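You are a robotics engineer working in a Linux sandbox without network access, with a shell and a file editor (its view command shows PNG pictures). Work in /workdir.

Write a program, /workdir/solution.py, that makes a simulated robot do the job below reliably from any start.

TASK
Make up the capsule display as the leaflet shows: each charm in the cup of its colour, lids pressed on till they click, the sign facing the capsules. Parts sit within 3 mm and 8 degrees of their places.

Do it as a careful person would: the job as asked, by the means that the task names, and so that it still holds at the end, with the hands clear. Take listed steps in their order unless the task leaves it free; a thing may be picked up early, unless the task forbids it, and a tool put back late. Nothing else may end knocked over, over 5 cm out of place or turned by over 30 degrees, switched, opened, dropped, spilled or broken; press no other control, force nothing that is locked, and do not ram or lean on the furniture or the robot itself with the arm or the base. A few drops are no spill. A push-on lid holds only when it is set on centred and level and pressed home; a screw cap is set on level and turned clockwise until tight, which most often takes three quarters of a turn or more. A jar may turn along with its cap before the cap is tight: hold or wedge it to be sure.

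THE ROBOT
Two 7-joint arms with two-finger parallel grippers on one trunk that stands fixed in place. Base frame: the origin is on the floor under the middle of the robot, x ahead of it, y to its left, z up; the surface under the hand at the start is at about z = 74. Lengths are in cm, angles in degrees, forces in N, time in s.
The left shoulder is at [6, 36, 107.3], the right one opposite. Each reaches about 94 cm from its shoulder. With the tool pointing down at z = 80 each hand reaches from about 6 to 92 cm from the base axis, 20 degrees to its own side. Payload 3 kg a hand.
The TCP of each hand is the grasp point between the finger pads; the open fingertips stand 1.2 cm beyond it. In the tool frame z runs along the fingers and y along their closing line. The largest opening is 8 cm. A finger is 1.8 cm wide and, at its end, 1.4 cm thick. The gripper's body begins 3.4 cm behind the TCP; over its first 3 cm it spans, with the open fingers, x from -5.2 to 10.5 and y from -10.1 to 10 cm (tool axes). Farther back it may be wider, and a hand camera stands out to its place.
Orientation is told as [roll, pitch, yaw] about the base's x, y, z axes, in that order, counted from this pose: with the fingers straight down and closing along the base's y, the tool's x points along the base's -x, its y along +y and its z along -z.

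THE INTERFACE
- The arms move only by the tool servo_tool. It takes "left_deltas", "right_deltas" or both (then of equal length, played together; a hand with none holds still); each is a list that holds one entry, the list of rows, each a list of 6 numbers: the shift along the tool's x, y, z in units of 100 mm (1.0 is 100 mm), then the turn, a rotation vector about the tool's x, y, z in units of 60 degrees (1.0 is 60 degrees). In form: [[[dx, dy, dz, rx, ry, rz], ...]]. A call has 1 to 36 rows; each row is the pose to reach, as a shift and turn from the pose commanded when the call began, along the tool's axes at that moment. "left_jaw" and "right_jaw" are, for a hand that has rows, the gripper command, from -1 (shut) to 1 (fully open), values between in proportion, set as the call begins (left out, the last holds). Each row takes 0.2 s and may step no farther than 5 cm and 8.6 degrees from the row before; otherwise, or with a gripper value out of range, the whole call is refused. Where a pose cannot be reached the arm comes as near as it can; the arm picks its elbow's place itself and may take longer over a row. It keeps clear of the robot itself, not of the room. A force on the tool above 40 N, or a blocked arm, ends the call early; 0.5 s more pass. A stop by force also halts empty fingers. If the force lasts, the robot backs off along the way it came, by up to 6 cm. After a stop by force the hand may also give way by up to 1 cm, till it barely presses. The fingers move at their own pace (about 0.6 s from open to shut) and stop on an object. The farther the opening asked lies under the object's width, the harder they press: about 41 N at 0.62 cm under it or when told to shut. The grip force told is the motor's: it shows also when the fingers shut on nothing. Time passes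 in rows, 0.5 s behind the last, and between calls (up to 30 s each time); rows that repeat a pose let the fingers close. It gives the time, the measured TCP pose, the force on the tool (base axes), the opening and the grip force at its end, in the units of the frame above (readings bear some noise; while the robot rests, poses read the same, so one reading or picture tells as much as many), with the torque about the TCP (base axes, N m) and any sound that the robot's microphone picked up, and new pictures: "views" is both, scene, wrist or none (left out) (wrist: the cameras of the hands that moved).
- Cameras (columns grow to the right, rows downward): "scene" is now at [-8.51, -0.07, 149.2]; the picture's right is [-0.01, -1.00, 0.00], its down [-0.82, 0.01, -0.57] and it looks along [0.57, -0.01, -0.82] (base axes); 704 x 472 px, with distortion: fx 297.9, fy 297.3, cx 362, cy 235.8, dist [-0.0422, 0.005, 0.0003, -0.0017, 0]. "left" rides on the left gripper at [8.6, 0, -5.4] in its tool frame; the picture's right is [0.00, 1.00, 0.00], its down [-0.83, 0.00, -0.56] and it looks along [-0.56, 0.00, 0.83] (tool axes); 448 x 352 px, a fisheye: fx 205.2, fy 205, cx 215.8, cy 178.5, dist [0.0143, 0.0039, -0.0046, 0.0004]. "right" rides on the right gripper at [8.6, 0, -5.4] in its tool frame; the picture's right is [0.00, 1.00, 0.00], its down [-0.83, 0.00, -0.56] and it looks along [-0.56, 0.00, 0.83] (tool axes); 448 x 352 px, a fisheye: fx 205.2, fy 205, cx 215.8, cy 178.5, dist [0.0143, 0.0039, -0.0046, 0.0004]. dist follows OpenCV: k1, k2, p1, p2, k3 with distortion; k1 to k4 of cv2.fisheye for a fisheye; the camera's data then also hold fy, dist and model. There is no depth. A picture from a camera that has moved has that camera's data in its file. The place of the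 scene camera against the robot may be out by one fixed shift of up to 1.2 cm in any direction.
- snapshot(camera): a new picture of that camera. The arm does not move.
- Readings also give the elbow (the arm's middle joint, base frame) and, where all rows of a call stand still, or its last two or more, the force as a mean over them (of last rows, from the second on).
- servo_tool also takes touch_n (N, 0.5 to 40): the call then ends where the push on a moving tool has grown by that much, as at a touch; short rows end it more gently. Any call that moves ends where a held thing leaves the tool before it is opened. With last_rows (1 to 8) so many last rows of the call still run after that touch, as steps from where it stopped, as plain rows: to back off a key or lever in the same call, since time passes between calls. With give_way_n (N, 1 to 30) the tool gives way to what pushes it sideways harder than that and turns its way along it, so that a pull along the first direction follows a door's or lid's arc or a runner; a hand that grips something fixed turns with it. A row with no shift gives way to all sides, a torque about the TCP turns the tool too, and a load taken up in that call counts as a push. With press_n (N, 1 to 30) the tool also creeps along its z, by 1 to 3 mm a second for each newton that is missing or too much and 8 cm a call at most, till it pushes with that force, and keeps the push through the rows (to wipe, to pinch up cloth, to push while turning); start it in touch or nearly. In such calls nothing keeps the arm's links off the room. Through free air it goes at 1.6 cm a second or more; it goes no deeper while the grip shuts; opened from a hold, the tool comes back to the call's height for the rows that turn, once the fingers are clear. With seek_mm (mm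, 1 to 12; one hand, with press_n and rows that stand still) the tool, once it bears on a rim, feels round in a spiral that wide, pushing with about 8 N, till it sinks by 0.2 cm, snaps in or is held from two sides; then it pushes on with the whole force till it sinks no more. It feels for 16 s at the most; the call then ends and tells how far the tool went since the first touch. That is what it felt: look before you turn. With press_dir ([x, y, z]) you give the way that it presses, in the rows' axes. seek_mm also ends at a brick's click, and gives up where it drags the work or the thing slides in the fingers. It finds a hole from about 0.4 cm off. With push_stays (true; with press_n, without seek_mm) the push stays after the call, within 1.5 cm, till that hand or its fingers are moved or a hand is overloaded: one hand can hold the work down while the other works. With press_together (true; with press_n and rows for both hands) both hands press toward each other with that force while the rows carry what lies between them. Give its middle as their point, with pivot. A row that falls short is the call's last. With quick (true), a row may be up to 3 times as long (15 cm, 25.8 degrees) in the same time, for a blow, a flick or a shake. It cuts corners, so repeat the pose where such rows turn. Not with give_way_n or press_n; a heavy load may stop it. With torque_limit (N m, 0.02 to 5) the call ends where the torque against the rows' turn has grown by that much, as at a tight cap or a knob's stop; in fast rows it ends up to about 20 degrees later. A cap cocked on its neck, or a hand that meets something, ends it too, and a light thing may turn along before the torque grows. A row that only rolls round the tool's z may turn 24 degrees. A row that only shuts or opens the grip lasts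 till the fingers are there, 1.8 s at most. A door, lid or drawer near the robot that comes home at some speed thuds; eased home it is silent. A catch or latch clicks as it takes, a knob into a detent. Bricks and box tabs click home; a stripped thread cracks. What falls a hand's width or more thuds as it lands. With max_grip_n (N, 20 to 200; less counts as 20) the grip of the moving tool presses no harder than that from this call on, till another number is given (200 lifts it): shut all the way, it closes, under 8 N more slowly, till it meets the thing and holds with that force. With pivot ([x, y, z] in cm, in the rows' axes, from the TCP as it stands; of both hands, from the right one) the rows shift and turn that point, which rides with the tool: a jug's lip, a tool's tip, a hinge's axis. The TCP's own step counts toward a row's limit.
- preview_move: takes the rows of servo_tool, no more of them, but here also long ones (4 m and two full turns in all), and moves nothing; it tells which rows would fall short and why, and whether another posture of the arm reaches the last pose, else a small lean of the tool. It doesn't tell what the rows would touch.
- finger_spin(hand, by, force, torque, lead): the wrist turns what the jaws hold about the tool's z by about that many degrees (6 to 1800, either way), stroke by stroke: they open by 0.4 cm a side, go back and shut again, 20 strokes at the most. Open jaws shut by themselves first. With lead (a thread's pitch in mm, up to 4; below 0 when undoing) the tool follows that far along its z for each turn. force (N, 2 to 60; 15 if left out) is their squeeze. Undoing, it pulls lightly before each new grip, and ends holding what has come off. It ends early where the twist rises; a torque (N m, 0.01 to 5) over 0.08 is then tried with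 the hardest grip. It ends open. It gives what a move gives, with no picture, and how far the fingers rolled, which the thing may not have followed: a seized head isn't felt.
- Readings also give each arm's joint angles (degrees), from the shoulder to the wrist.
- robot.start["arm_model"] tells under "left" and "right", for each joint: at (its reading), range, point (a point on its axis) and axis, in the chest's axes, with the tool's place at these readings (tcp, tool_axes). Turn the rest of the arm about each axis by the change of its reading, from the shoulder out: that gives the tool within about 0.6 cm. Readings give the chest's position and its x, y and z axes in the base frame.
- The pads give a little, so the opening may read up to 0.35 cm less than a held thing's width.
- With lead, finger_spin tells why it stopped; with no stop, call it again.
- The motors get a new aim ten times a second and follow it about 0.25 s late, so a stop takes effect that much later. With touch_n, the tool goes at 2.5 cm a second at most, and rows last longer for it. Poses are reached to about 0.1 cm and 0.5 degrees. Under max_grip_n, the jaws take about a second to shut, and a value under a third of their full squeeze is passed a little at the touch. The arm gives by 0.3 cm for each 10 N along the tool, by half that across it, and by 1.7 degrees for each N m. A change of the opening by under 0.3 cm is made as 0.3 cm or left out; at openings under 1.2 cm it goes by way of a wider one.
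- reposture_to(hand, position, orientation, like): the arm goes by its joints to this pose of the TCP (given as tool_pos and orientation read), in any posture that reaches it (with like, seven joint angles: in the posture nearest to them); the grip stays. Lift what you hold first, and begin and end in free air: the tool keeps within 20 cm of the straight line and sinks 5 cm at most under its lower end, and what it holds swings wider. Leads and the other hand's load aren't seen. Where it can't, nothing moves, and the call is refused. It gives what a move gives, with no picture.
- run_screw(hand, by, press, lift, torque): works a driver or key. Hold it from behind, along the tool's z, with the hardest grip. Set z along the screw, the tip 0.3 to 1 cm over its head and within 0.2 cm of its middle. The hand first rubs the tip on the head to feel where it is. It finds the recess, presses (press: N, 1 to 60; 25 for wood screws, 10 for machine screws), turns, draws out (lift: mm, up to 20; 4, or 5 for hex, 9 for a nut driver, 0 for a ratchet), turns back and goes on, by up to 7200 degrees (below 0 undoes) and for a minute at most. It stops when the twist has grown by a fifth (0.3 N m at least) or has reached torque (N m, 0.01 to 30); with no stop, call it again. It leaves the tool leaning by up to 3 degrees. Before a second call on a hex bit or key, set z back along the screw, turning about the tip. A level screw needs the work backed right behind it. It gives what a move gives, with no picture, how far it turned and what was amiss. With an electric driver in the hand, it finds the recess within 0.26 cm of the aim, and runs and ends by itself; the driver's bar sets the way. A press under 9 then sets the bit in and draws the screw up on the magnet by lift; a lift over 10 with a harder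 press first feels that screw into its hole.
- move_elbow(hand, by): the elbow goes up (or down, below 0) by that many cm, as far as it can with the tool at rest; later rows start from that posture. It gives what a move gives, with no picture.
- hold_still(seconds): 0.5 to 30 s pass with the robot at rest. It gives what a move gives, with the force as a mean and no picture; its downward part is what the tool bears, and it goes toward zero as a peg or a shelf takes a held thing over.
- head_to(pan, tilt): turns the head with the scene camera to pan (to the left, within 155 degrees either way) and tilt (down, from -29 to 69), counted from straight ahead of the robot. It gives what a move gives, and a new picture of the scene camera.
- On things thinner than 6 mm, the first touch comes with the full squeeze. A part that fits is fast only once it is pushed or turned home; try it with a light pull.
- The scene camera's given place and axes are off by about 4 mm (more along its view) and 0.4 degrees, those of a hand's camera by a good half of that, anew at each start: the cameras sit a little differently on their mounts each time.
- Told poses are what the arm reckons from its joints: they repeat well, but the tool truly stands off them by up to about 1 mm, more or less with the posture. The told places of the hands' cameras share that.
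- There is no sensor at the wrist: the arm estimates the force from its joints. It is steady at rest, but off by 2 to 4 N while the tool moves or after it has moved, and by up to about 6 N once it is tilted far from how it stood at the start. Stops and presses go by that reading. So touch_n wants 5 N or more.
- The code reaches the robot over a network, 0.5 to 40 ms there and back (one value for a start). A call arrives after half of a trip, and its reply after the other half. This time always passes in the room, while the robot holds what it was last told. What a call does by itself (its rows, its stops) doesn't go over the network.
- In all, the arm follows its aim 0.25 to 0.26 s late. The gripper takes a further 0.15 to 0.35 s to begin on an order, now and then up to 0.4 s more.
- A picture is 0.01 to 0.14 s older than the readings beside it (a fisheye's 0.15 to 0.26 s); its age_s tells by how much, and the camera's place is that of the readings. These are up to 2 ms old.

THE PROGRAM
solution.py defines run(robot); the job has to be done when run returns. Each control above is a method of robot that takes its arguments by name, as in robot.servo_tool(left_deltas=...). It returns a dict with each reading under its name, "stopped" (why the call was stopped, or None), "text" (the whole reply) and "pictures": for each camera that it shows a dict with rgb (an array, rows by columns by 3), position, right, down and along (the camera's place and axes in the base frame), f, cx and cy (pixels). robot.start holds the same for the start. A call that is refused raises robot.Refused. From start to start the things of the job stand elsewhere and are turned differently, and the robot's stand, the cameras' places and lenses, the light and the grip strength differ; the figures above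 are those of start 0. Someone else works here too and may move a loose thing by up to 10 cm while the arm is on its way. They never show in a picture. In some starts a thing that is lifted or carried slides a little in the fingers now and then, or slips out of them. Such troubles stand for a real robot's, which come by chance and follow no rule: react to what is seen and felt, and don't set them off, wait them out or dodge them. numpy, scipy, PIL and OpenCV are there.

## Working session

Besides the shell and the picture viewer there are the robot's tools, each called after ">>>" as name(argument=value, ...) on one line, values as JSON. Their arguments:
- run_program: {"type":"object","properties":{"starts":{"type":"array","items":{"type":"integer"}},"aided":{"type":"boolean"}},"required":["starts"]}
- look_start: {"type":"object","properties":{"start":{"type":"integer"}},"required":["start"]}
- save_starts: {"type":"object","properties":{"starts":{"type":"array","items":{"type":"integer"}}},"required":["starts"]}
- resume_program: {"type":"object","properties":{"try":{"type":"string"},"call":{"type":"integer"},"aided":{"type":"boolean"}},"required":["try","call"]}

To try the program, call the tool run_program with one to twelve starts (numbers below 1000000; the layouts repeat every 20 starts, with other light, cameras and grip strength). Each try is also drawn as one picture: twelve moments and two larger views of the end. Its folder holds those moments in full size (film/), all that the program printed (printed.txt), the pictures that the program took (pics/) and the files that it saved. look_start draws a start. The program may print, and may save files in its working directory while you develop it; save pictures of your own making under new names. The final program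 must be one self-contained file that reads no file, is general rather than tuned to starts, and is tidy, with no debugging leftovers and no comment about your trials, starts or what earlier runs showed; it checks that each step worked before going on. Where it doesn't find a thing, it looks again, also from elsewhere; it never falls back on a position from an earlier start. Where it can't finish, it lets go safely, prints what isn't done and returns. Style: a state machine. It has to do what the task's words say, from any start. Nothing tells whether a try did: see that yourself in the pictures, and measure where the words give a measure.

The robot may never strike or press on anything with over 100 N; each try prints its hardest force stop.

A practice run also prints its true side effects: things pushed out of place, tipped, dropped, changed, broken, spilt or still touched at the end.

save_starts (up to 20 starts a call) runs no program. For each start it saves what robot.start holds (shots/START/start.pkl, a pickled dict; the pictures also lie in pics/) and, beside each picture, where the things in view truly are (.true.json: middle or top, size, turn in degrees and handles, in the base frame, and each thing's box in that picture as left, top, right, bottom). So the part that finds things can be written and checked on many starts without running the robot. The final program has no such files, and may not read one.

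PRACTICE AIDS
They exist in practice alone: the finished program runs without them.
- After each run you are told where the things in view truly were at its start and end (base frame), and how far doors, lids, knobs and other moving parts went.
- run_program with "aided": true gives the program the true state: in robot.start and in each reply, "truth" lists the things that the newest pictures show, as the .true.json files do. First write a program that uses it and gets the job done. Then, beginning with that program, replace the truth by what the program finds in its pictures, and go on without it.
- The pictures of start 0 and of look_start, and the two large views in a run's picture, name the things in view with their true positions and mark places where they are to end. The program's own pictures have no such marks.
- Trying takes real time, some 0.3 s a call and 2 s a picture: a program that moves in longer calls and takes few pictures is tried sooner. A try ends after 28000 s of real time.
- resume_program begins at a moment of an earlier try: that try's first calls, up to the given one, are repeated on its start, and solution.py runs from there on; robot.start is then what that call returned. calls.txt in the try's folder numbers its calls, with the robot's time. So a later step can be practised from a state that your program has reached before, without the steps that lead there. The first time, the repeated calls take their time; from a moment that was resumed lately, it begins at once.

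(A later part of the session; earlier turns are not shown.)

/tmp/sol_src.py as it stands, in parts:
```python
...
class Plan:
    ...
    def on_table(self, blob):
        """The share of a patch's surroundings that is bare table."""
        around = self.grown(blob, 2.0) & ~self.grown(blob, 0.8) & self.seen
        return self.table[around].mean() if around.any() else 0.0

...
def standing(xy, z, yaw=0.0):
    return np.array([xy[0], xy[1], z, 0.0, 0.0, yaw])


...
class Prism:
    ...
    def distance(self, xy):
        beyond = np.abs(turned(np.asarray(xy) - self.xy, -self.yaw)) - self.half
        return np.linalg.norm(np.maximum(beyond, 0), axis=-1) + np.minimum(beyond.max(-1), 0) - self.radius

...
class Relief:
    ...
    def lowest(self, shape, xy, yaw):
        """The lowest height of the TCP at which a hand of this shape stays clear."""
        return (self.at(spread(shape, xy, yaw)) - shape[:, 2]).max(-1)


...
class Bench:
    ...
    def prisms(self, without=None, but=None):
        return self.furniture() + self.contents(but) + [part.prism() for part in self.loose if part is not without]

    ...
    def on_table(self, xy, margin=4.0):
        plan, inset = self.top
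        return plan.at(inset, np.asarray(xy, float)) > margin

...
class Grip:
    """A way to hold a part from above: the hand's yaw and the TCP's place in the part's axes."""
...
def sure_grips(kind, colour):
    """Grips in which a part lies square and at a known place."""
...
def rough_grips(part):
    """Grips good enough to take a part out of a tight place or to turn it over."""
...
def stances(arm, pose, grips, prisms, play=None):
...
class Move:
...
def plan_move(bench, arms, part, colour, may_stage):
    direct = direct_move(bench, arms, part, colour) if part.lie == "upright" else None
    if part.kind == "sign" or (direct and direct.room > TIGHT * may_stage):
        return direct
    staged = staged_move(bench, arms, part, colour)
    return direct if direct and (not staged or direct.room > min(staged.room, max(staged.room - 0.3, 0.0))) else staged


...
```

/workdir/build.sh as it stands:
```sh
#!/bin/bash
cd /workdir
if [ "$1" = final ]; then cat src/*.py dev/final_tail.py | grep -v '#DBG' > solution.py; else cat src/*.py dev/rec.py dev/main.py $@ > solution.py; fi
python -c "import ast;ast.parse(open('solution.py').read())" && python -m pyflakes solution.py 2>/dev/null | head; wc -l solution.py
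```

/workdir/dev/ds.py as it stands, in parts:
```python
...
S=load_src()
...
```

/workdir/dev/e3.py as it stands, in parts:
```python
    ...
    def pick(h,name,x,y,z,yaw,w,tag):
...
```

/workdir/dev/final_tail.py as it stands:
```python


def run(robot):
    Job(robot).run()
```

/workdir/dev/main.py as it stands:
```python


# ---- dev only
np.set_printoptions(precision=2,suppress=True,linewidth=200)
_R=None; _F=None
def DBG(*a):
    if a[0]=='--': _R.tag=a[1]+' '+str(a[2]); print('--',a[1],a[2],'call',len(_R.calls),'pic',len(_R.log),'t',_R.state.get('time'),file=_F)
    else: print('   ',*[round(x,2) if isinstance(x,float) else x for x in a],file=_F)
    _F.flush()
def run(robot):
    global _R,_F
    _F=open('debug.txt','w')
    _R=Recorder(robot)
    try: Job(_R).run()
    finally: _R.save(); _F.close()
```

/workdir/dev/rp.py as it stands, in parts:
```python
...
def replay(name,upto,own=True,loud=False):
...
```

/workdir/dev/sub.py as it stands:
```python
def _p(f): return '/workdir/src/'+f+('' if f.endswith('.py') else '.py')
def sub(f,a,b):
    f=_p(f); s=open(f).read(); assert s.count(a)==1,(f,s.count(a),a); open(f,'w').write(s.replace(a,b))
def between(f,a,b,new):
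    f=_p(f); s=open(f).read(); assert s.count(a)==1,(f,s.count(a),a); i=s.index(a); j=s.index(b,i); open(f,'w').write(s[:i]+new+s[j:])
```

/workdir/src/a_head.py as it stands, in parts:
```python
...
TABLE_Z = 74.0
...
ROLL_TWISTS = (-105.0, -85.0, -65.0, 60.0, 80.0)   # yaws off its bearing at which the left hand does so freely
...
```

```bash
cd /workdir && cat src/h_grips.py; cat dev/rp.py
```

```text
# ---------------------------------------------------------------------------- planning a pick and place
@dataclass(eq=False)
class Grip:
    """A way to hold a part from above: the hand's yaw and the TCP's place in the part's axes."""
    yaw: float
    xy: tuple
    height: float
    width: float
    force: float = 20.0
    penalty: float = 0.0
    pitch: float = 0.0
    play: float = 1.5

    def tcp(self, pose):
        return raised(pose[:2] + turned(self.xy, pose[5]), pose[2] + self.height)

    def load(self, part):
        """The held part's underside, from the TCP of a hand at zero yaw."""
        points = part.underside() - raised(self.xy, self.height)
        return raised(turned(points[:, :2], -self.yaw), points[:, 2])


def sure_grips(kind, colour):
    """Grips in which a part lies square and at a known place."""
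    if kind == "cup":
        return [Grip(yaw, (0, 0), 2.7, 4.7) for yaw in range(0, 360, 10)]
    if kind == "lid":
        return [Grip(yaw, (0, 0), 1.45, 4.7, 30.0) for yaw in range(0, 360, 10)]
    if kind == "sign":
        return [Grip(yaw, (0, 0), SIGN_H - 2.9, 0.3, 60.0, play=2.2) for yaw in (0, 180)]
    if colour == "blue":
        return [Grip(yaw, (0, 0), 2.1, 1.7) for yaw in range(0, 360, 90)]
    if colour == "yellow":
        return [Grip(yaw + flip, turned((0, 0.12), yaw), 1.9, 2.26) for yaw in range(0, 360, 72) for flip in (0, 180)]
    if colour == "pink":
        return [Grip(yaw, (0, -0.09), 1.9, 2.17) for yaw in (0, 180)]
    return [Grip(yaw, (0, 0.1), 1.9, 2.0) for yaw in (90, 270)]


def rough_grips(part):
    """Grips good enough to take a part out of a tight place or to turn it over."""
    width, yaws = 2.4 if part.kind == "charm" else 4.7, range(0, 360, 90 if part.kind == "charm" else 10)
    if part.lie == "inverted":
        return [Grip(yaw, (0, 0), {"cup": 2.2, "lid": 3.25, "charm": 1.9}[part.kind], width) for yaw in yaws]
    if part.lie == "tipped":
        return [Grip(yaw, (0, 0), 1.75 if part.kind == "charm" else 2.6, width, pitch=-20.0) for yaw in (90, 270)]
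    height = {"cup": 2.7, "lid": 1.5, "charm": 1.75}[part.kind]
    grips = [Grip(yaw, (0, 0), height, width, 20.0, 0.3 + abs(pitch) / 60.0, pitch, 1.1)
             for pitch in (0, -15, 18, 36) for yaw in range(0, 360, 10)]
    return grips + sure_grips(part.kind, part.colour) * (part.lie == "upright")


@dataclass
class Stance:
    """One pose of a hand at a part, and how good it is."""
    arm: Arm
    grip: Grip
    yaw: float
    room: float
    merit: float


def stances(arm, pose, grips, prisms, play=None):
    found = []
    for grip in grips:
        tcp = grip.tcp(pose)
        yaws = arm.yaws_like(tcp[:2], pose[5] + grip.yaw)
        wrist = tcp - WRIST * tool_axes(pose[5] + grip.yaw, grip.pitch)[:, 2]
        if yaws and (grip.pitch == 0 or arm.span(wrist[:2]) > CRAMPED - 2.0):
            shape = hand_shape(grip.width + (grip.play if play is None else play), grip.pitch)
            room = float(room_left(prisms, shape, tcp[:2], yaws[0], tcp[2]))
            room -= 0.4 * sum(np.linalg.norm(xy - tcp[:2]) < 1.0 and abs(wrap(yaw - yaws[0])) < 25.0
                              for xy, yaw, pitch in arm.snags if pitch == grip.pitch)
            merit = min(room - TIGHT, 0.0) - grip.penalty - arm.strain(tcp[:2])
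            found += [Stance(arm, grip, yaw, room, merit - abs(yaw) / 900.0) for yaw in yaws]
    return found


@dataclass
class Move:
    pick: Stance
    put: Stance
    spot: np.ndarray = None     # where on the table the part is set down, if it does not go to its place
    spill: float = 0.0          # for a cup that is to be emptied: how far from there along the closing line

    @property
    def room(self):
        return min(self.pick.room, self.put.room)

    @property
    def merit(self):
        return self.room + self.pick.merit + self.put.merit - abs(self.put.yaw - self.pick.yaw) / 500.0


def direct_move(bench, arms, part, colour):
    """The best move that takes an upright part straight to its place."""
    seat, grips = bench.seat(part.kind, colour), sure_grips(part.kind, colour)
    prisms = bench.prisms(without=part, but=colour)

    def puts(arm):
        return stances(arm, seat, grips, prisms, play=0.8)

    if part.kind == "charm":
        seat[2] = CUP_TOP + TIP - grips[0].height
        if all(put.room < 0.5 for arm in arms for put in puts(arm)):
            grips += [Grip(yaw, (0, 0), grips[0].height, 2.4, penalty=0.3) for yaw in range(0, 360, 10)]
    moves = []
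    for arm in arms:
        pairs = product(stances(arm, part.pose, grips, bench.prisms(without=part)), puts(arm))
        moves += [Move(pick, put) for pick, put in pairs if part.kind in ("cup", "lid") or pick.grip is put.grip]
    return max(moves, key=lambda move: move.merit, default=None)


def table_spots(bench, arm, margin):
    spots = grid(np.arange(26, 76, 1.5), np.arange(-50, 50, 1.5), 0)[:, :2]
    return spots[bench.on_table(spots, margin) & arm.reaches(spots, 3.0)]


def staged_move(bench, arms, part, colour, picks=None):
    """The best move to a free spot of the table; on the way it turns over a part that needs it."""
    prisms, seat = bench.prisms(without=part), bench.seat(part.kind, colour)
    picks = picks or [found for arm in arms for found in stances(arm, part.pose, rough_grips(part), prisms)]
    if not picks:
        return None
    pick = max(picks, key=lambda stance: stance.room + stance.merit)
    arm, grip, near = pick.arm, pick.grip, part.xy
    if part.lie == "inverted":
        arm, near = next(other for other in arms if other is not arm), MEETING[:2]
        grip = replace(grip, height=HAND_GAP + part.height - grip.height)
    elif part.lie == "tipped":
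        grip = replace(grip, pitch=45.0, height=1.7)
    spots = table_spots(bench, arm, 4.0)
    spots = spots[np.any([other.reaches(spots, 3.0) for other in arms if other.reaches(seat[:2])], 0)]
    free = np.min([p.distance(spots) / (8.0 if p.top < TABLE_Z + 3.0 else 13.0) for p in prisms], 0)
    cost = np.linalg.norm(spots - near, axis=1) / 150.0 + arm.strain(spots) / 2.0 - np.minimum(free, 1.0)
    moves = []
    for spot in spots[np.argsort(cost)[:6]]:
        for turn in range(-150, 181, 30):
            pose = standing(spot, TABLE_Z, part.yaw + turn)
            moves += [Move(pick, put, pose) for put in stances(arm, pose, [grip], prisms)]
    return max(moves, default=None, key=lambda move: move.put.room + move.merit
               - (part.kind == "charm") * abs(wrap(move.spot[5] - seat[5])) / 150.0)


def rolling_grips(spill):
    """Three grips that lay a cup on its side, tip its charm out low over the table, and stand it up again.

    Each is a list of the TCP's places and pitches, from the spot on the table and at zero yaw.
    """
    back, over = ROLL
    lay = [(0.0, 1.7, back), (0.0, 3.0, back), (0.0, 3.0, over), (0.0, 2.5, over)]
    tip = [(0.0, 2.4, back), (0.0, 2.9, back), (spill, 2.9, back), (spill, 2.9, 25.0), (spill, 6.0, 25.0),
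           (0.0, 6.0, back), (0.0, 2.4, back)]
    return [[((0.0, aside, waist) - 0.8 * tool_axes(0.0, pitch)[:, 2], pitch) for aside, waist, pitch in grip]
            for grip in (lay, tip, lay[::-1])]


def emptying_move(bench, arms, cup):
    """The best move that takes a cup from its well to a bare place where the hand can roll it over."""
    prisms, moves = bench.prisms(but=cup.colour), []
    relief, wrist = Relief(prisms, 1.5), -WRIST * tool_axes(0.0, ROLL[1])[:, 2]
    forearm = [wrist + raised(circle(radius, 3 * radius), 0.55 * radius - 5.0) for radius in (4, 8, 12, 16)]
    for arm, spill in product(arms, (-SPILL, SPILL)):
        picks = stances(arm, cup.pose, sure_grips("cup", cup.colour), prisms)
        shape = np.vstack(forearm + [tcp + hand_shape(5.6, pitch) for tcp, pitch in sum(rolling_grips(spill)[:2], [])])
        spots = table_spots(bench, arm, 6.0)
        spots = spots[np.abs(arm.span(spots) - 54.0) < 12.0]
        for twist in arm.sign * np.array(ROLL_TWISTS * bool(picks)):
            yaws = arm.bearing(spots) + twist
            spilt = spots + turned((0.0, spill), yaws)
            free = np.min([prism.distance(xy) for prism in prisms for xy in (spots, spilt)], 0)
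            clear = (relief.lowest(shape, spots, yaws) < TABLE_Z - 0.3) & bench.on_table(spilt, 8.0)
            for best in np.flatnonzero(clear)[np.argsort(free[clear])[-1:]]:
                pick = max(picks, key=lambda stance: stance.room + stance.merit - abs(stance.yaw - yaws[best]) / 500.0)
                put = Stance(arm, pick.grip, yaws[best], ROOM, min(free[best], 10.0) / 3.0)
                moves += [Move(pick, put, standing(spots[best], TABLE_Z), spill)] * bool(free[best] > 4.0)
    return max(moves, key=lambda move: move.merit, default=None)


def plan_move(bench, arms, part, colour, may_stage):
    direct = direct_move(bench, arms, part, colour) if part.lie == "upright" else None
    if part.kind == "sign" or (direct and direct.room > TIGHT * may_stage):
        return direct
    staged = staged_move(bench, arms, part, colour)
    return direct if direct and (not staged or direct.room > min(staged.room, max(staged.room - 0.3, 0.0))) else staged


def carrying_line(bench, arm, goal, radius):
    """A short way for a load of this radius that leads over the bare table and round other things."""
    start = arm.aim[0][:2]
    corner = np.minimum(start, goal) - 18.0
    cells = np.indices((np.maximum(start, goal) + 18.0 - corner).astype(int))
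    xy, index = corner + cells.reshape(2, -1).T, np.arange(cells[0].size).reshape(cells[0].shape)
    cost = 1.0 + 4.0 * ~bench.on_table(xy) + 50.0 * ~arm.reaches(xy, -1.0) + 3.0 * arm.strain(xy)
    for prism in bench.prisms():
        near = np.interp(prism.distance(xy) - radius, (0.0, 1.0, 3.0), (1.0, 0.5, 0.0))
        cost += near * min(prism.top - TABLE_Z, 8.0) * (1.5 if prism.half == BLOCK_HALF else 4.0)
    pairs = [(index[1:], index[:-1]), (index[:, 1:], index[:, :-1]),
             (index[1:, 1:], index[:-1, :-1]), (index[1:, :-1], index[:-1, 1:])]
    one, other = (np.concatenate([pair[k].ravel() for pair in pairs]) for k in (0, 1))
    weights = (cost[one] + cost[other]) * np.linalg.norm(xy[one] - xy[other], axis=1)
    first, last = (np.linalg.norm(xy - end, axis=1).argmin() for end in (start, goal))
    onward = dijkstra(sparse.csr_matrix((weights, (one, other)), (len(xy),) * 2), False, last, True)[1]
    line = [first]
    while line[-1] != last:
        line.append(onward[line[-1]])
    return [*ndimage.gaussian_filter1d(xy[line], 1.5, axis=0, mode="nearest")[2:-2], goal]
from ds import *
import types
np.set_printoptions(precision=2,suppress=True,linewidth=200)
class Stop(BaseException): pass
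class Replay:
    class Refused(Exception): pass
    def __init__(s,name,upto):
        s.start,s.calls=pickle.load(open(f'/workdir/runs/{name}/calls.pkl','rb'))
        s.pics={}
        for l in pickle.load(open(f'/workdir/runs/{name}/log.pkl','rb')): s.pics.setdefault(l['call']-1,{})[l['cam']]=l['pic']
        s.k=0; s.upto=upto
    def __getattr__(s,name):
        def call(**kw):
            if s.k>=s.upto: raise Stop()
            n,k,r=s.calls[s.k]
            if n!=name: print('DIVERGED at',s.k,n,name); raise Stop()
            r=dict(r,pictures=s.pics.get(s.k,{})); s.k+=1
            return r
        return call
def replay(name,upto,own=True,loud=False):
    "run the solution of that try (or the present src) up to a call; gives module, job"
    m=S
    if own:
        m=types.ModuleType('own'); sys.modules['own']=m
        exec(compile(open(f'/workdir/runs/{name}/solution.py').read(),'own','exec'),m.__dict__)
    m.DBG=(lambda *a:print(*a)) if loud else (lambda *a:None)
    r=Replay(name,upto); job=m.Job(r)
    try: job.run()
    except Stop: pass
    return m,job
```

```bash
cd /workdir && cat > dev/ed.py <<'EOF'
from sub import *
sub('h_grips','''    if part.lie == "tipped":
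        return [Grip(yaw, (0, 0), 1.75 if part.kind == "charm" else 2.6, width, pitch=-20.0) for yaw in (90, 270)]
''','''    if part.lie == "tipped":   # a leant grip can tip it on; an upright one only brings it to a better place
        return [Grip(yaw, (0, 0), 1.75 if part.kind == "charm" else 2.6, width, 20.0, penalty, pitch)
                for penalty, pitch in ((0.0, -20.0), (4.0, 0.0)) for yaw in (90, 270)]
''')
sub('h_grips','''    elif part.lie == "tipped":
        grip = replace''','''    elif part.lie == "tipped" and grip.pitch:
        grip = replace''')
sub('h_grips','''        picks = stances(arm, cup.pose, sure_grips("cup", cup.colour), prisms)
        shape''','''        picks = stances(arm, cup.pose, sure_grips("cup", cup.colour), prisms)
        if not picks:
            continue
        shape''')
sub('h_grips','''np.array(ROLL_TWISTS * bool(picks))''','''np.array(ROLL_TWISTS)''')
sub('h_grips','''            clear = (relief.lowest(shape, spots, yaws) < TABLE_Z - 0.3) & bench.on_table(spilt, 8.0)
            for best in np.flatnonzero(clear)[np.argsort(free[clear])[-1:]]:
''','''            clear = (free > 4.0) & (relief.lowest(shape, spots, yaws) < TABLE_Z - 0.3) & bench.on_table(spilt, 8.0)
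            if clear.any():
                best = (free * clear).argmax()
''')
sub('h_grips','''                moves += [Move(pick, put, standing(spots[best], TABLE_Z), spill)] * bool(free[best] > 4.0)
''','''                moves.append(Move(pick, put, standing(spots[best], TABLE_Z), spill))
''')
EOF
cd dev && python ed.py && cd .. && ./build.sh && cat > dev/t_tmp.py <<'EOF'
from rp import *
m,job=replay('046_start14',400,own=True)
print(job.step, job.part, job.move)
import ds
S.DBG=lambda *a:None
part=job.part
# rebuild with present source
for arm in job.arms:
    print(arm.side,[(s.grip.pitch,s.yaw,round(s.room,2),round(s.merit,2)) for s in S.stances(arm,part.pose,S.rough_grips(part),job.bench.prisms(without=part))])
mv=S.plan_move(job.bench,job.arms,part,job.step[1],True)
print(mv.pick.arm.side,mv.pick.grip,mv.pick.yaw,mv.put.grip,mv.put.yaw,mv.spot)
EOF
cd dev && python t_tmp.py 2>&1 | tail -20
```

```text
2176 solution.py
Not done: charm of the pink capsule, charm of the yellow capsule, charm of the blue capsule, charm of the green capsule, lid of the pink capsule, lid of the yellow capsule, lid of the blue capsule, lid of the green capsule, sign
('charm', 'pink') Part(kind='charm', colour='pink', xy=array([40.68, 45.51]), yaw=np.float64(81.48996104610218), z=np.float64(74.0), doubt=0.0, lie='tipped', slid=False) None
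left [(0.0, np.float64(-8.510038953897833), -2.0, np.float64(-6.71))]
right []
left Grip(yaw=270, xy=(0, 0), height=1.75, width=2.4, force=20.0, penalty=4.0, pitch=0.0, play=1.5) -8.510038953897833 Grip(yaw=270, xy=(0, 0), height=1.75, width=2.4, force=20.0, penalty=4.0, pitch=0.0, play=1.5) -158.51003895389783 [ 41.    40.    74.     0.     0.   -68.51]
```

```bash
cd /workdir && cat src/a_head.py src/f_arm.py
```

```text
"""Make up the capsule display as its leaflet shows: cups, charms, lids, sign.

Lengths are in cm and angles in degrees, in the robot's base frame unless said otherwise.
"""
import copy
import math
from collections import Counter
from contextlib import suppress
from dataclasses import dataclass, replace
from functools import cached_property
from itertools import product

import cv2
import numpy as np
from scipy import ndimage, sparse
from scipy.optimize import least_squares
from scipy.sparse.csgraph import dijkstra
from scipy.spatial.transform import Rotation

# ---------------------------------------------------------------------------- the kit
TABLE_Z = 74.0
COLOURS = ("pink", "yellow", "blue", "green")   # the leaflet's order, along the block's x

# The block's x runs along the row of wells, its y from the wells to the sign's slot.
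BLOCK_HALF, BLOCK_H = (14.2, 5.6), 2.5
BLOCK_Z = TABLE_Z + BLOCK_H
WELL_R, WELL_PITCH, WELL_Y, WELL_Z = 2.43, 6.8, -1.8, TABLE_Z + 1.4
SLOT_HALF, SLOT_Y, SLOT_Z = (5.11, 0.185), 3.8, WELL_Z

CUP_H = 2.7
CUP_TOP = WELL_Z + CUP_H
LID_R, LID_H = 2.4, 2.6
SEAT_Z = {"cup": WELL_Z, "charm": WELL_Z + 0.38, "lid": WELL_Z + 2.15}
SIGN_HALF, SIGN_H = (5.0, 0.15), 8.5
REST_HALF, REST_H, REST_SEAT = (4.0, 2.5), 2.2, 0.6
LEAFLET_WIDTH, LEAFLET_DEPTH, LEAFLET_H, LEAFLET_RISE = 42.0, 19.5, 26.5, 2.0
TRAY_H = 5.0
TOLERANCE = (0.3, 8.0)         # how far a part may sit from its place, and how much askew
KIT_RADIUS = 56.0              # things farther from the block belong to other work
WORK_AREA = ((15.0, -62.0), (95.0, 72.0))

# ---------------------------------------------------------------------------- the robot
HANDS = ("left", "right")
TOOL_DOWN = np.diag([-1.0, 1.0, -1.0])
TIP, SHUT_TIP = 1.2, 1.4       # the open and the shut fingertips beyond the TCP
REACH = (23.0, 78.0)           # level distance from a shoulder that a hand pointing down works at
CRAMPED = 33.0                 # nearer to the shoulder than this the elbow has to swing out
WRIST = 20.7                   # from the TCP back to the wrist's joints
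HOME, HOME_JOINTS = (38.0, 53.0, 104.0), [-28.0, -32.0, 0.0, 154.0, 0.0, 58.0, -28.0]
FINGER = ((1.25, 0.0, 1.4), (-0.6, 0.0, 1.5), (-2.2, 1.2, 2.7), (-3.6, 1.0, 2.8))   # z, inner and outer y
FIELD = 0.45                   # cosine of the widest angle that a lens shows
BODY_SIGHT = np.array([0.38, 0.0, 1.0])   # a hand camera sees past its gripper's body on this side of a plane
LILAC = np.array([0.04, 0.14])
MOUNT_SPREAD = np.array([0.3, 0.3, 0.3, 0.3, 0.3, 0.3])
ROOM = 2.0                     # more room than this round a hand is of no use
TIGHT = 0.7                    # with less room than this a hand has to feel its way
CRUISE_Z = 85.6                # an empty hand at this height clears every loose thing
LOOK_AHEAD = 7.6               # with the TCP this far past a thing, the hand's camera looks straight down on it
NUDGE = (0.1, 3.0)             # a charm that lies farther off the middle of its cup, or more askew, is put right
SHAKEN = (0.19, 5.0)           # one that its lid has shaken farther than this is uncovered again
OFF_PLACE = 0.16               # a closed capsule is shifted in its well if its charm is farther off its place
SIGN_LEAN, SIGN_GAP = 1.6, 0.6   # a sign that leans farther is stood up between fingers this far apart
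MEETING = np.array([42.0, 0.0, 93.0])   # where one hand passes a part to the other
HAND_GAP = 2.5                 # between the TCPs as they meet
ROLL = (-28.0, 58.0)           # how far a hand can pitch either way with its fingers at the table
ROLL_TWISTS = (-105.0, -85.0, -65.0, 60.0, 80.0)   # yaws off its bearing at which the left hand does so freely
SPILL = 8.0                    # a cup is emptied this far aside of where it is rolled over
SAG = {"cup": 0.6, "charm": 0.2, "lid": 0.9, "sign": 0.6}   # room for a part to slide down in the fingers
BLOCK_DRIFT = np.array([0.3, 0.3, 0.3, 0.9, 0.9, 0.9])   # a larger change of the block's pose calls for a better look
LID_PRESSES = (9.0, 16.0, 23.0, 29.0)   # newtons, tried in turn till the lid clicks
GIVE = 0.009                   # for each newton that it presses down, a hand gives this far away from its shoulder
CLEAR = 0.7                    # a moving hand and its load stay this far above things


# ---------------------------------------------------------------------------- the arms
class Setback(Exception):
    """A step did not go as planned."""


class Arm:
    """One arm: its readings, the pose it was last told to take, and moves in the base frame."""

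    def __init__(self, robot, side, readings):
        self.robot, self.side, self.readings = robot, side, readings
        model = robot.start["arm_model"][side]
        chest = np.array(readings["chest position"], float)
        self.shoulder = (chest + np.array(model["point"][0]) @ np.array(readings["chest axes"]))[:2]
        self.handed = -np.sign(model["axis"][-1][2])
        self.wrist_range = np.sort(-self.handed * np.array(model["range"][-1], float))
        self.aim = self.pos, self.axes
        self.mount = np.zeros(6)
        self.sign = np.sign(self.shoulder[1])
        self.home = np.array(HOME) * (1, self.sign, 1)
        self.heard = ""
        self.stuck = False         # whether a move has ended at the end of a joint
        self.grip = None           # how the hand holds a part, while it does
        self.snags = []            # places, yaws and pitches at which the hand met something on its way down
        self.offset = 0.0          # how far along its x the hand was off the grip's place when it shut

    def reading(self, name):
        return self.readings[f"{self.side}_{name}"]

    @property
    def pos(self):
        return np.array(self.reading("tool_pos"), float)

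    @property
    def axes(self):
        return Rotation.from_euler("xyz", self.reading("orientation"), degrees=True).as_matrix() @ TOOL_DOWN

    @property
    def width(self):
        return float(self.reading("grip_width"))

    @property
    def yaw(self):
        """The yaw aimed at, counted on past a half turn as the wrist joint has it."""
        closing = self.aim[1][:, 1]
        yaw = math.degrees(math.atan2(-closing[0], closing[1]))
        by_joint = self.bearing(self.pos[:2]) - self.handed * self.reading("joint angles")[-1]
        return float(by_joint + wrap(yaw - by_joint))

    @property
    def pitch(self):
        return math.degrees(math.asin(np.clip(self.aim[1][2, 0], -1, 1)))

    @property
    def holding(self):
        return self.grip is not None and self.width > 0.5 * self.grip.width

    @property
    def rolled(self):
        """Whether the hand is turned to face the other one."""
        return abs(self.aim[1][2, 1]) > 0.5

    @property
    def twisted(self):
        """Whether the elbow has wandered out of the arm's upright plane."""
        joints = self.reading("joint angles")
        return max(abs(joints[2]), abs(joints[4])) > 25.0

    def bearing(self, xy):
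        d = np.asarray(xy) - self.shoulder
        return np.degrees(np.arctan2(d[..., 1], d[..., 0]))

    def span(self, xy):
        return np.linalg.norm(np.asarray(xy) - self.shoulder, axis=-1)

    def at_span(self, xy, least, most):
        """The nearest places that lie within these distances of the shoulder."""
        return self.shoulder + heading(self.bearing(xy)) * np.clip(self.span(xy), least, most)[..., None]

    def reaches(self, xy, spare=0.0):
        """Whether the hand can work here without meeting the other arm at its home."""
        mirrored = np.asarray(xy) * (1, -1)
        other = np.minimum(self.span(mirrored), np.linalg.norm(mirrored - self.home[:2], axis=-1))
        return (np.minimum(self.span(xy), other) >= REACH[0] + spare) & (self.span(xy) <= REACH[1] - spare)

    def strain(self, xy):
        return 0.03 * np.maximum(self.span(xy) - 62.0, 0.0) + 0.1 * np.maximum(CRAMPED - self.span(xy), 0.0)

    def turns_to(self, xy, yaw, spare=10.0):
        twist, spare = yaw - self.bearing(xy), spare + 60.0 * (self.span(xy) < CRAMPED - 2.0)
        return (twist >= self.wrist_range[0] + spare) & (twist <= self.wrist_range[1] - spare)

    def yaws_like(self, xy, yaw):
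        """The ways of the wrist to give the hand this yaw at this place."""
        return [y for y in wrap(yaw) + np.array([-360, 0, 360]) if self.reaches(xy) and self.turns_to(xy, y)]

    def facing(self, back, level=1.0):
        """The pose that points level at the other hand, this far back from where they meet."""
        axes = spin([-90.0 * self.sign * level, 0, 0]) @ tool_axes(45.0 * self.sign)
        return MEETING + (0.0, self.sign * back, 0.0), axes

    def follow(self, poses, step=4.5, turn=8.0, hold=0, width=None, **options):
        """Go through the poses (place, axes) on straight lines; tell whether an expected touch ended the move."""
        rows, (pos, axes) = [], self.aim
        for goal, goal_axes in poses:
            shift = np.asarray(goal, float) - pos
            twist = Rotation.from_matrix(goal_axes @ axes.T).as_rotvec(degrees=True)
            count = max(1, math.ceil(max(np.linalg.norm(shift) / step, np.linalg.norm(twist) / turn) - 1e-6))
            rows += [(pos + shift * k / count, spin(twist * k / count) @ axes) for k in range(1, count + 1)]
            pos, axes = rows[-1]
        rows += rows[-1:] * hold
        if width is not None:
            options[f"{self.side}_jaw"] = float(np.clip(width / 4.0 - 1.0, -1.0, 1.0))
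        return any(self._play(rows[first:first + 36], options) for first in range(0, len(rows), 36))

    def _play(self, rows, options):
        pos, axes = self.aim
        deltas = [[*(axes.T @ (p - pos) / 10.0), *(Rotation.from_matrix(axes.T @ a).as_rotvec(degrees=True) / 60.0)]
                  for p, a in rows]
        reply = self.robot.servo_tool(**{f"{self.side}_deltas": [np.array(deltas).tolist()]}, **options)
        self._take(reply, *rows[-1])
        stopped = reply["stopped"] or ""
        if "as was asked" in stopped or "seek_mm" in options:
            return True
        self.stuck = "out of reach" in reply["text"] and np.linalg.norm(rows[-1][0] - self.pos) > 0.3
        if stopped or self.stuck:
            raise Setback(stopped or "the arm fell short")
        return False

    def _take(self, reply, pos, axes):
        """Take in a reply. Where the arm is not where it was aimed, it has been given a new aim."""
        self.readings.update(reply)
        self.heard += str(reply.get("heard", ""))
        astray = Rotation.from_matrix(axes.T @ self.axes).magnitude() > math.radians(1.2)
        self.aim = np.where(np.abs(pos - self.pos) > 0.14, self.pos, pos), self.axes if astray else axes

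    def straighten(self):
        """At home, bring the joints back to their plain posture."""
        reply = self.robot.reposture_to(hand=self.side, position=self.home.tolist(), orientation=[0.0, 0.0, 0.0],
                                        like=HOME_JOINTS)
        self._take(reply, self.home, TOOL_DOWN)

    def unwind(self):
        """Work a stuck arm up into free air, leaning a wrist that has flipped over, and straighten it from there."""
        for _ in range(6):
            xy, flipped = self.pos[:2], abs(self.reading("joint angles")[4]) > 90.0
            outward = heading(self.bearing(xy))
            if self.pos[2] < CRUISE_Z + 8.0:
                with suppress(Setback):
                    self.go(self.pos + raised(np.clip(45.0 - self.span(xy), -3.0, 3.0) * outward, 3.0),
                            spin(raised(turned(outward, -90.0), 0.0) * 7.0 * flipped) @ self.axes)
        self.straighten()

    def go(self, pos, axes=None, **options):
        return self.follow([(pos, self.aim[1] if axes is None else axes)], **options)

    def shift(self, by, **options):
        return self.go(self.aim[0] + by, **options)

    def sink(self, pos):
        """Go down to a place, or till something is touched; on the way the servo's side error is taken out."""
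        for z in np.linspace(self.aim[0][2], pos[2], 4)[1:]:
            if self.go(raised(self.aim[0][:2] + pos[:2] - self.pos[:2], z), step=0.2, hold=1, touch_n=6.0):
                break

    def stay(self, rows, **options):
        return self.follow([self.aim], hold=rows - 1, **options)

    def look(self):
        picture = self.robot.snapshot(camera=self.side)["pictures"][self.side]
        return View(picture, (self.pos, self.axes, self.width)).remount(self.mount)

    def way(self, corners, yaw, spacing):
        """Places and yaws at even steps along a broken line; the wrist turns evenly on the way."""
        corners = np.array([self.aim[0][:2], *corners])
        run = np.r_[0, np.cumsum(np.linalg.norm(np.diff(corners, axis=0), axis=1) + 1e-6)]
        share = np.linspace(0, 1, 2 + int(max(run[-1] / spacing, abs(yaw - self.yaw) / 7.0)))
        xy = np.column_stack([np.interp(share * run[-1], run, corners[:, k]) for k in (0, 1)])
        xy = self.at_span(xy, min(CRAMPED, *self.span(corners[[0, -1]])), np.inf)
        twists = np.array([self.yaw, yaw]) - self.bearing(corners[[0, -1]])
        return xy, self.bearing(xy) + np.interp(share, (0, 1), twists)

    def travel(self, corners, yaw, z, relief, shape, floor, spacing, pitch=0.0, **options):
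        """Rise, follow a broken line just above the relief but no lower than floor, and sink to z."""
        xy, yaws = self.way(corners, yaw, spacing)
        heights = ndimage.maximum_filter1d(np.maximum(relief.lowest(shape, xy, yaws) + CLEAR, floor), 3)
        heights = np.maximum(heights, np.minimum(np.linspace(self.aim[0][2], z, len(xy)), max(self.aim[0][2], z)))
        steps = np.arange(len(xy))
        heights = (heights - spacing * np.abs(steps[:, None] - steps)).max(1)
        pitches = np.linspace(self.pitch, pitch, len(xy))
        poses = [(raised(*place), tool_axes(*turn)) for place, turn in zip(zip(xy, heights), zip(yaws, pitches))]
        poses = poses[:1] + poses + poses[-1:] + [(raised(xy[-1], z), poses[-1][1])]
        return self.follow(poses, step=1.45 * spacing, hold=1, **options)
```

```bash
cd /workdir && cat > dev/ed.py <<'EOF'
from sub import *
sub('h_grips','''        return [Grip(yaw, (0, 0), 1.75 if part.kind == "charm" else 2.6, width, 20.0, penalty, pitch)
                for penalty, pitch in ((0.0, -20.0), (4.0, 0.0)) for yaw in (90, 270)]
''','''        height = 1.75 if part.kind == "charm" else 2.6
        return ([Grip(yaw, (0, 0), height, width, pitch=-20.0) for yaw in (90, 270)]
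                + [Grip(yaw, (0, 0), height, width, penalty=2.0) for yaw in range(0, 360, 10)])
''')
EOF
cd dev && python ed.py && cd .. && ./build.sh && cat >> dev/t_tmp.py <<'EOF'
for p in job.bench.prisms(without=part):
    d=float(p.distance(part.xy[None])[0])
    if d<16: print(round(d,1),p)
print(mv.pick.room,mv.put.room)
EOF
cd dev && python t_tmp.py 2>&1 | tail -20 | cut -c1-600
```

```text
2177 solution.py
Not done: charm of the pink capsule, charm of the yellow capsule, charm of the blue capsule, charm of the green capsule, lid of the pink capsule, lid of the yellow capsule, lid of the blue capsule, lid of the green capsule, sign
('charm', 'pink') Part(kind='charm', colour='pink', xy=array([40.68, 45.51]), yaw=np.float64(81.48996104610218), z=np.float64(74.0), doubt=0.0, lie='tipped', slid=False) None
left [(0.0, np.float64(81.48996104610217), 2.0, np.float64(-2.09)), (0.0, np.float64(91.48996104610217), 2.0, np.float64(-2.1)), (0.0, np.float64(101.48996104610217), 2.0, np.float64(-2.11)), (0.0, np.float64(111.48996104610217), 2.0, np.float64(-2.12)), (0.0, np.float64(121.48996104610217), 0.89, np.float64(-2.13)), (0.0, np.float64(-178.51003895389783), -2.16, np.float64(-5.06)), (0.0, np.float64(-168.51003895389783), -0.94, np.float64(-3.83)), (0.0, np.float64(-158.51003895389783), 0.23, np.float64(-2.64)), (0.0, np.float64(-148.51003895389783), 1.64, np.float64(-2.17)), (0.0, np.float64(-1
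right []
left Grip(yaw=320, xy=(0, 0), height=1.75, width=2.4, force=20.0, penalty=2.0, pitch=0.0, play=1.5) 41.48996104610217 Grip(yaw=320, xy=(0, 0), height=1.75, width=2.4, force=20.0, penalty=2.0, pitch=0.0, play=1.5) -108.51003895389783 [ 41.    40.    74.     0.     0.   -68.51]
8.1 Prism(xy=array([50.12, 62.88]), top=79.0, yaw=180.0, half=(10.025, 9.275), radius=0.0, rise=0.0)
10.9 Prism(xy=array([27.42, 40.58]), top=76.6, yaw=0.0, half=(0.0, 0.0), radius=3.2846355884444027, rise=0.0)
9.9 Prism(xy=array([27.55, 45.53]), top=76.6, yaw=0.0, half=(0.0, 0.0), radius=3.223468672822955, rise=0.0)
2.0 2.0
```

```bash
cd /workdir && ./build.sh final && python dev/lint.py; cat dev/meas.py | head -60; head -5 dev/e035.txt; cat dev/final_tail.py
```

```text
2100 solution.py
unused globals []
View [] set(); Plan [] set(); Solid [] set(); Prism [] set(); Relief [] set(); Setback [] set(); Arm [] set(); Part [] set(); Bench [] set(); Grip [] set(); Stance [] set(); Move [] set(); Job [] set(); 
import numpy as np,sys
# line: start | block x y yaw | 4 x (cup x y [charm x y yaw]) | sign x y yaw
OFF=[-0.09,0.12,0,0.05]; N=['heart','star','dice','bear']
for line in open(sys.argv[1]):
    if not line.strip(): continue
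    p=[[float(x) for x in q.split()] for q in line.split('|')]; b=p[1]; a=np.radians(b[2]); R=np.array([[np.cos(a),np.sin(a)],[-np.sin(a),np.cos(a)]]); s=f'{int(p[0][0]):6d}'
    for k in range(4):
        q=p[2+k]; seat=np.array([(k-1.5)*6.8,-1.8]); cup=R@(np.array(q[:2])-b[:2]); s+=f' |cup {np.linalg.norm(cup-seat):.2f} {N[k]}'
        if len(q)>2:
            c=R@(np.array(q[2:4])-b[:2])-(0,OFF[k]); s+=f' {np.linalg.norm(c-seat):.2f}/{np.linalg.norm(c-cup):.2f} {(q[4]-b[2]+180)%360-180:+.0f}'
        else: s+='    hidden   '
    q=p[6]; print(s,f'|sign {np.linalg.norm(R@(np.array(q[:2])-b[:2])-(0,3.8)):.2f} {q[2]-b[2]:+.0f}')
10340|53.0 15.2 -90|51.3 25.4 51.3 25.3 -90|51.2 18.6 51.3 18.5 -90|51.2 11.8 51.3 11.7 -90|51.2 4.9 51.2 4.9 -87|56.8 15.2 -90
21561|48.4 5.3 -91|46.8 15.5 46.7 15.6 -91|46.8 8.6 46.9 8.7 -91|46.6 2.0 46.6 2.0 -91|46.4 -4.9 46.6 -4.9 -92|52.2 5.2 -91
32782|55.2 9.9 92|57.4 -0.2|57.1 6.6 57.0 6.4 91|56.9 13.3 56.9 13.2 92|56.6 20.2 56.6 20.2 92|51.3 9.8 92
43903|69.4 -6.4 -77|65.4 3.2 65.4 3.1 -77|66.8 -3.4 67.1 -3.4 -77|68.5 -10.0 68.5 -10.1 -77|69.9 -16.8 70.0 -16.8 -76|73.1 -5.6 -77
55124|49.5 0.8 -90|47.7 11.0 47.7 11.0 -90|47.7 4.1 47.8 4.2 -91|47.7 -2.7 47.6 -2.7 -90|47.7 -9.4 47.7 -9.3 -89|53.3 0.8 -90


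def run(robot):
    Job(robot).run()
```

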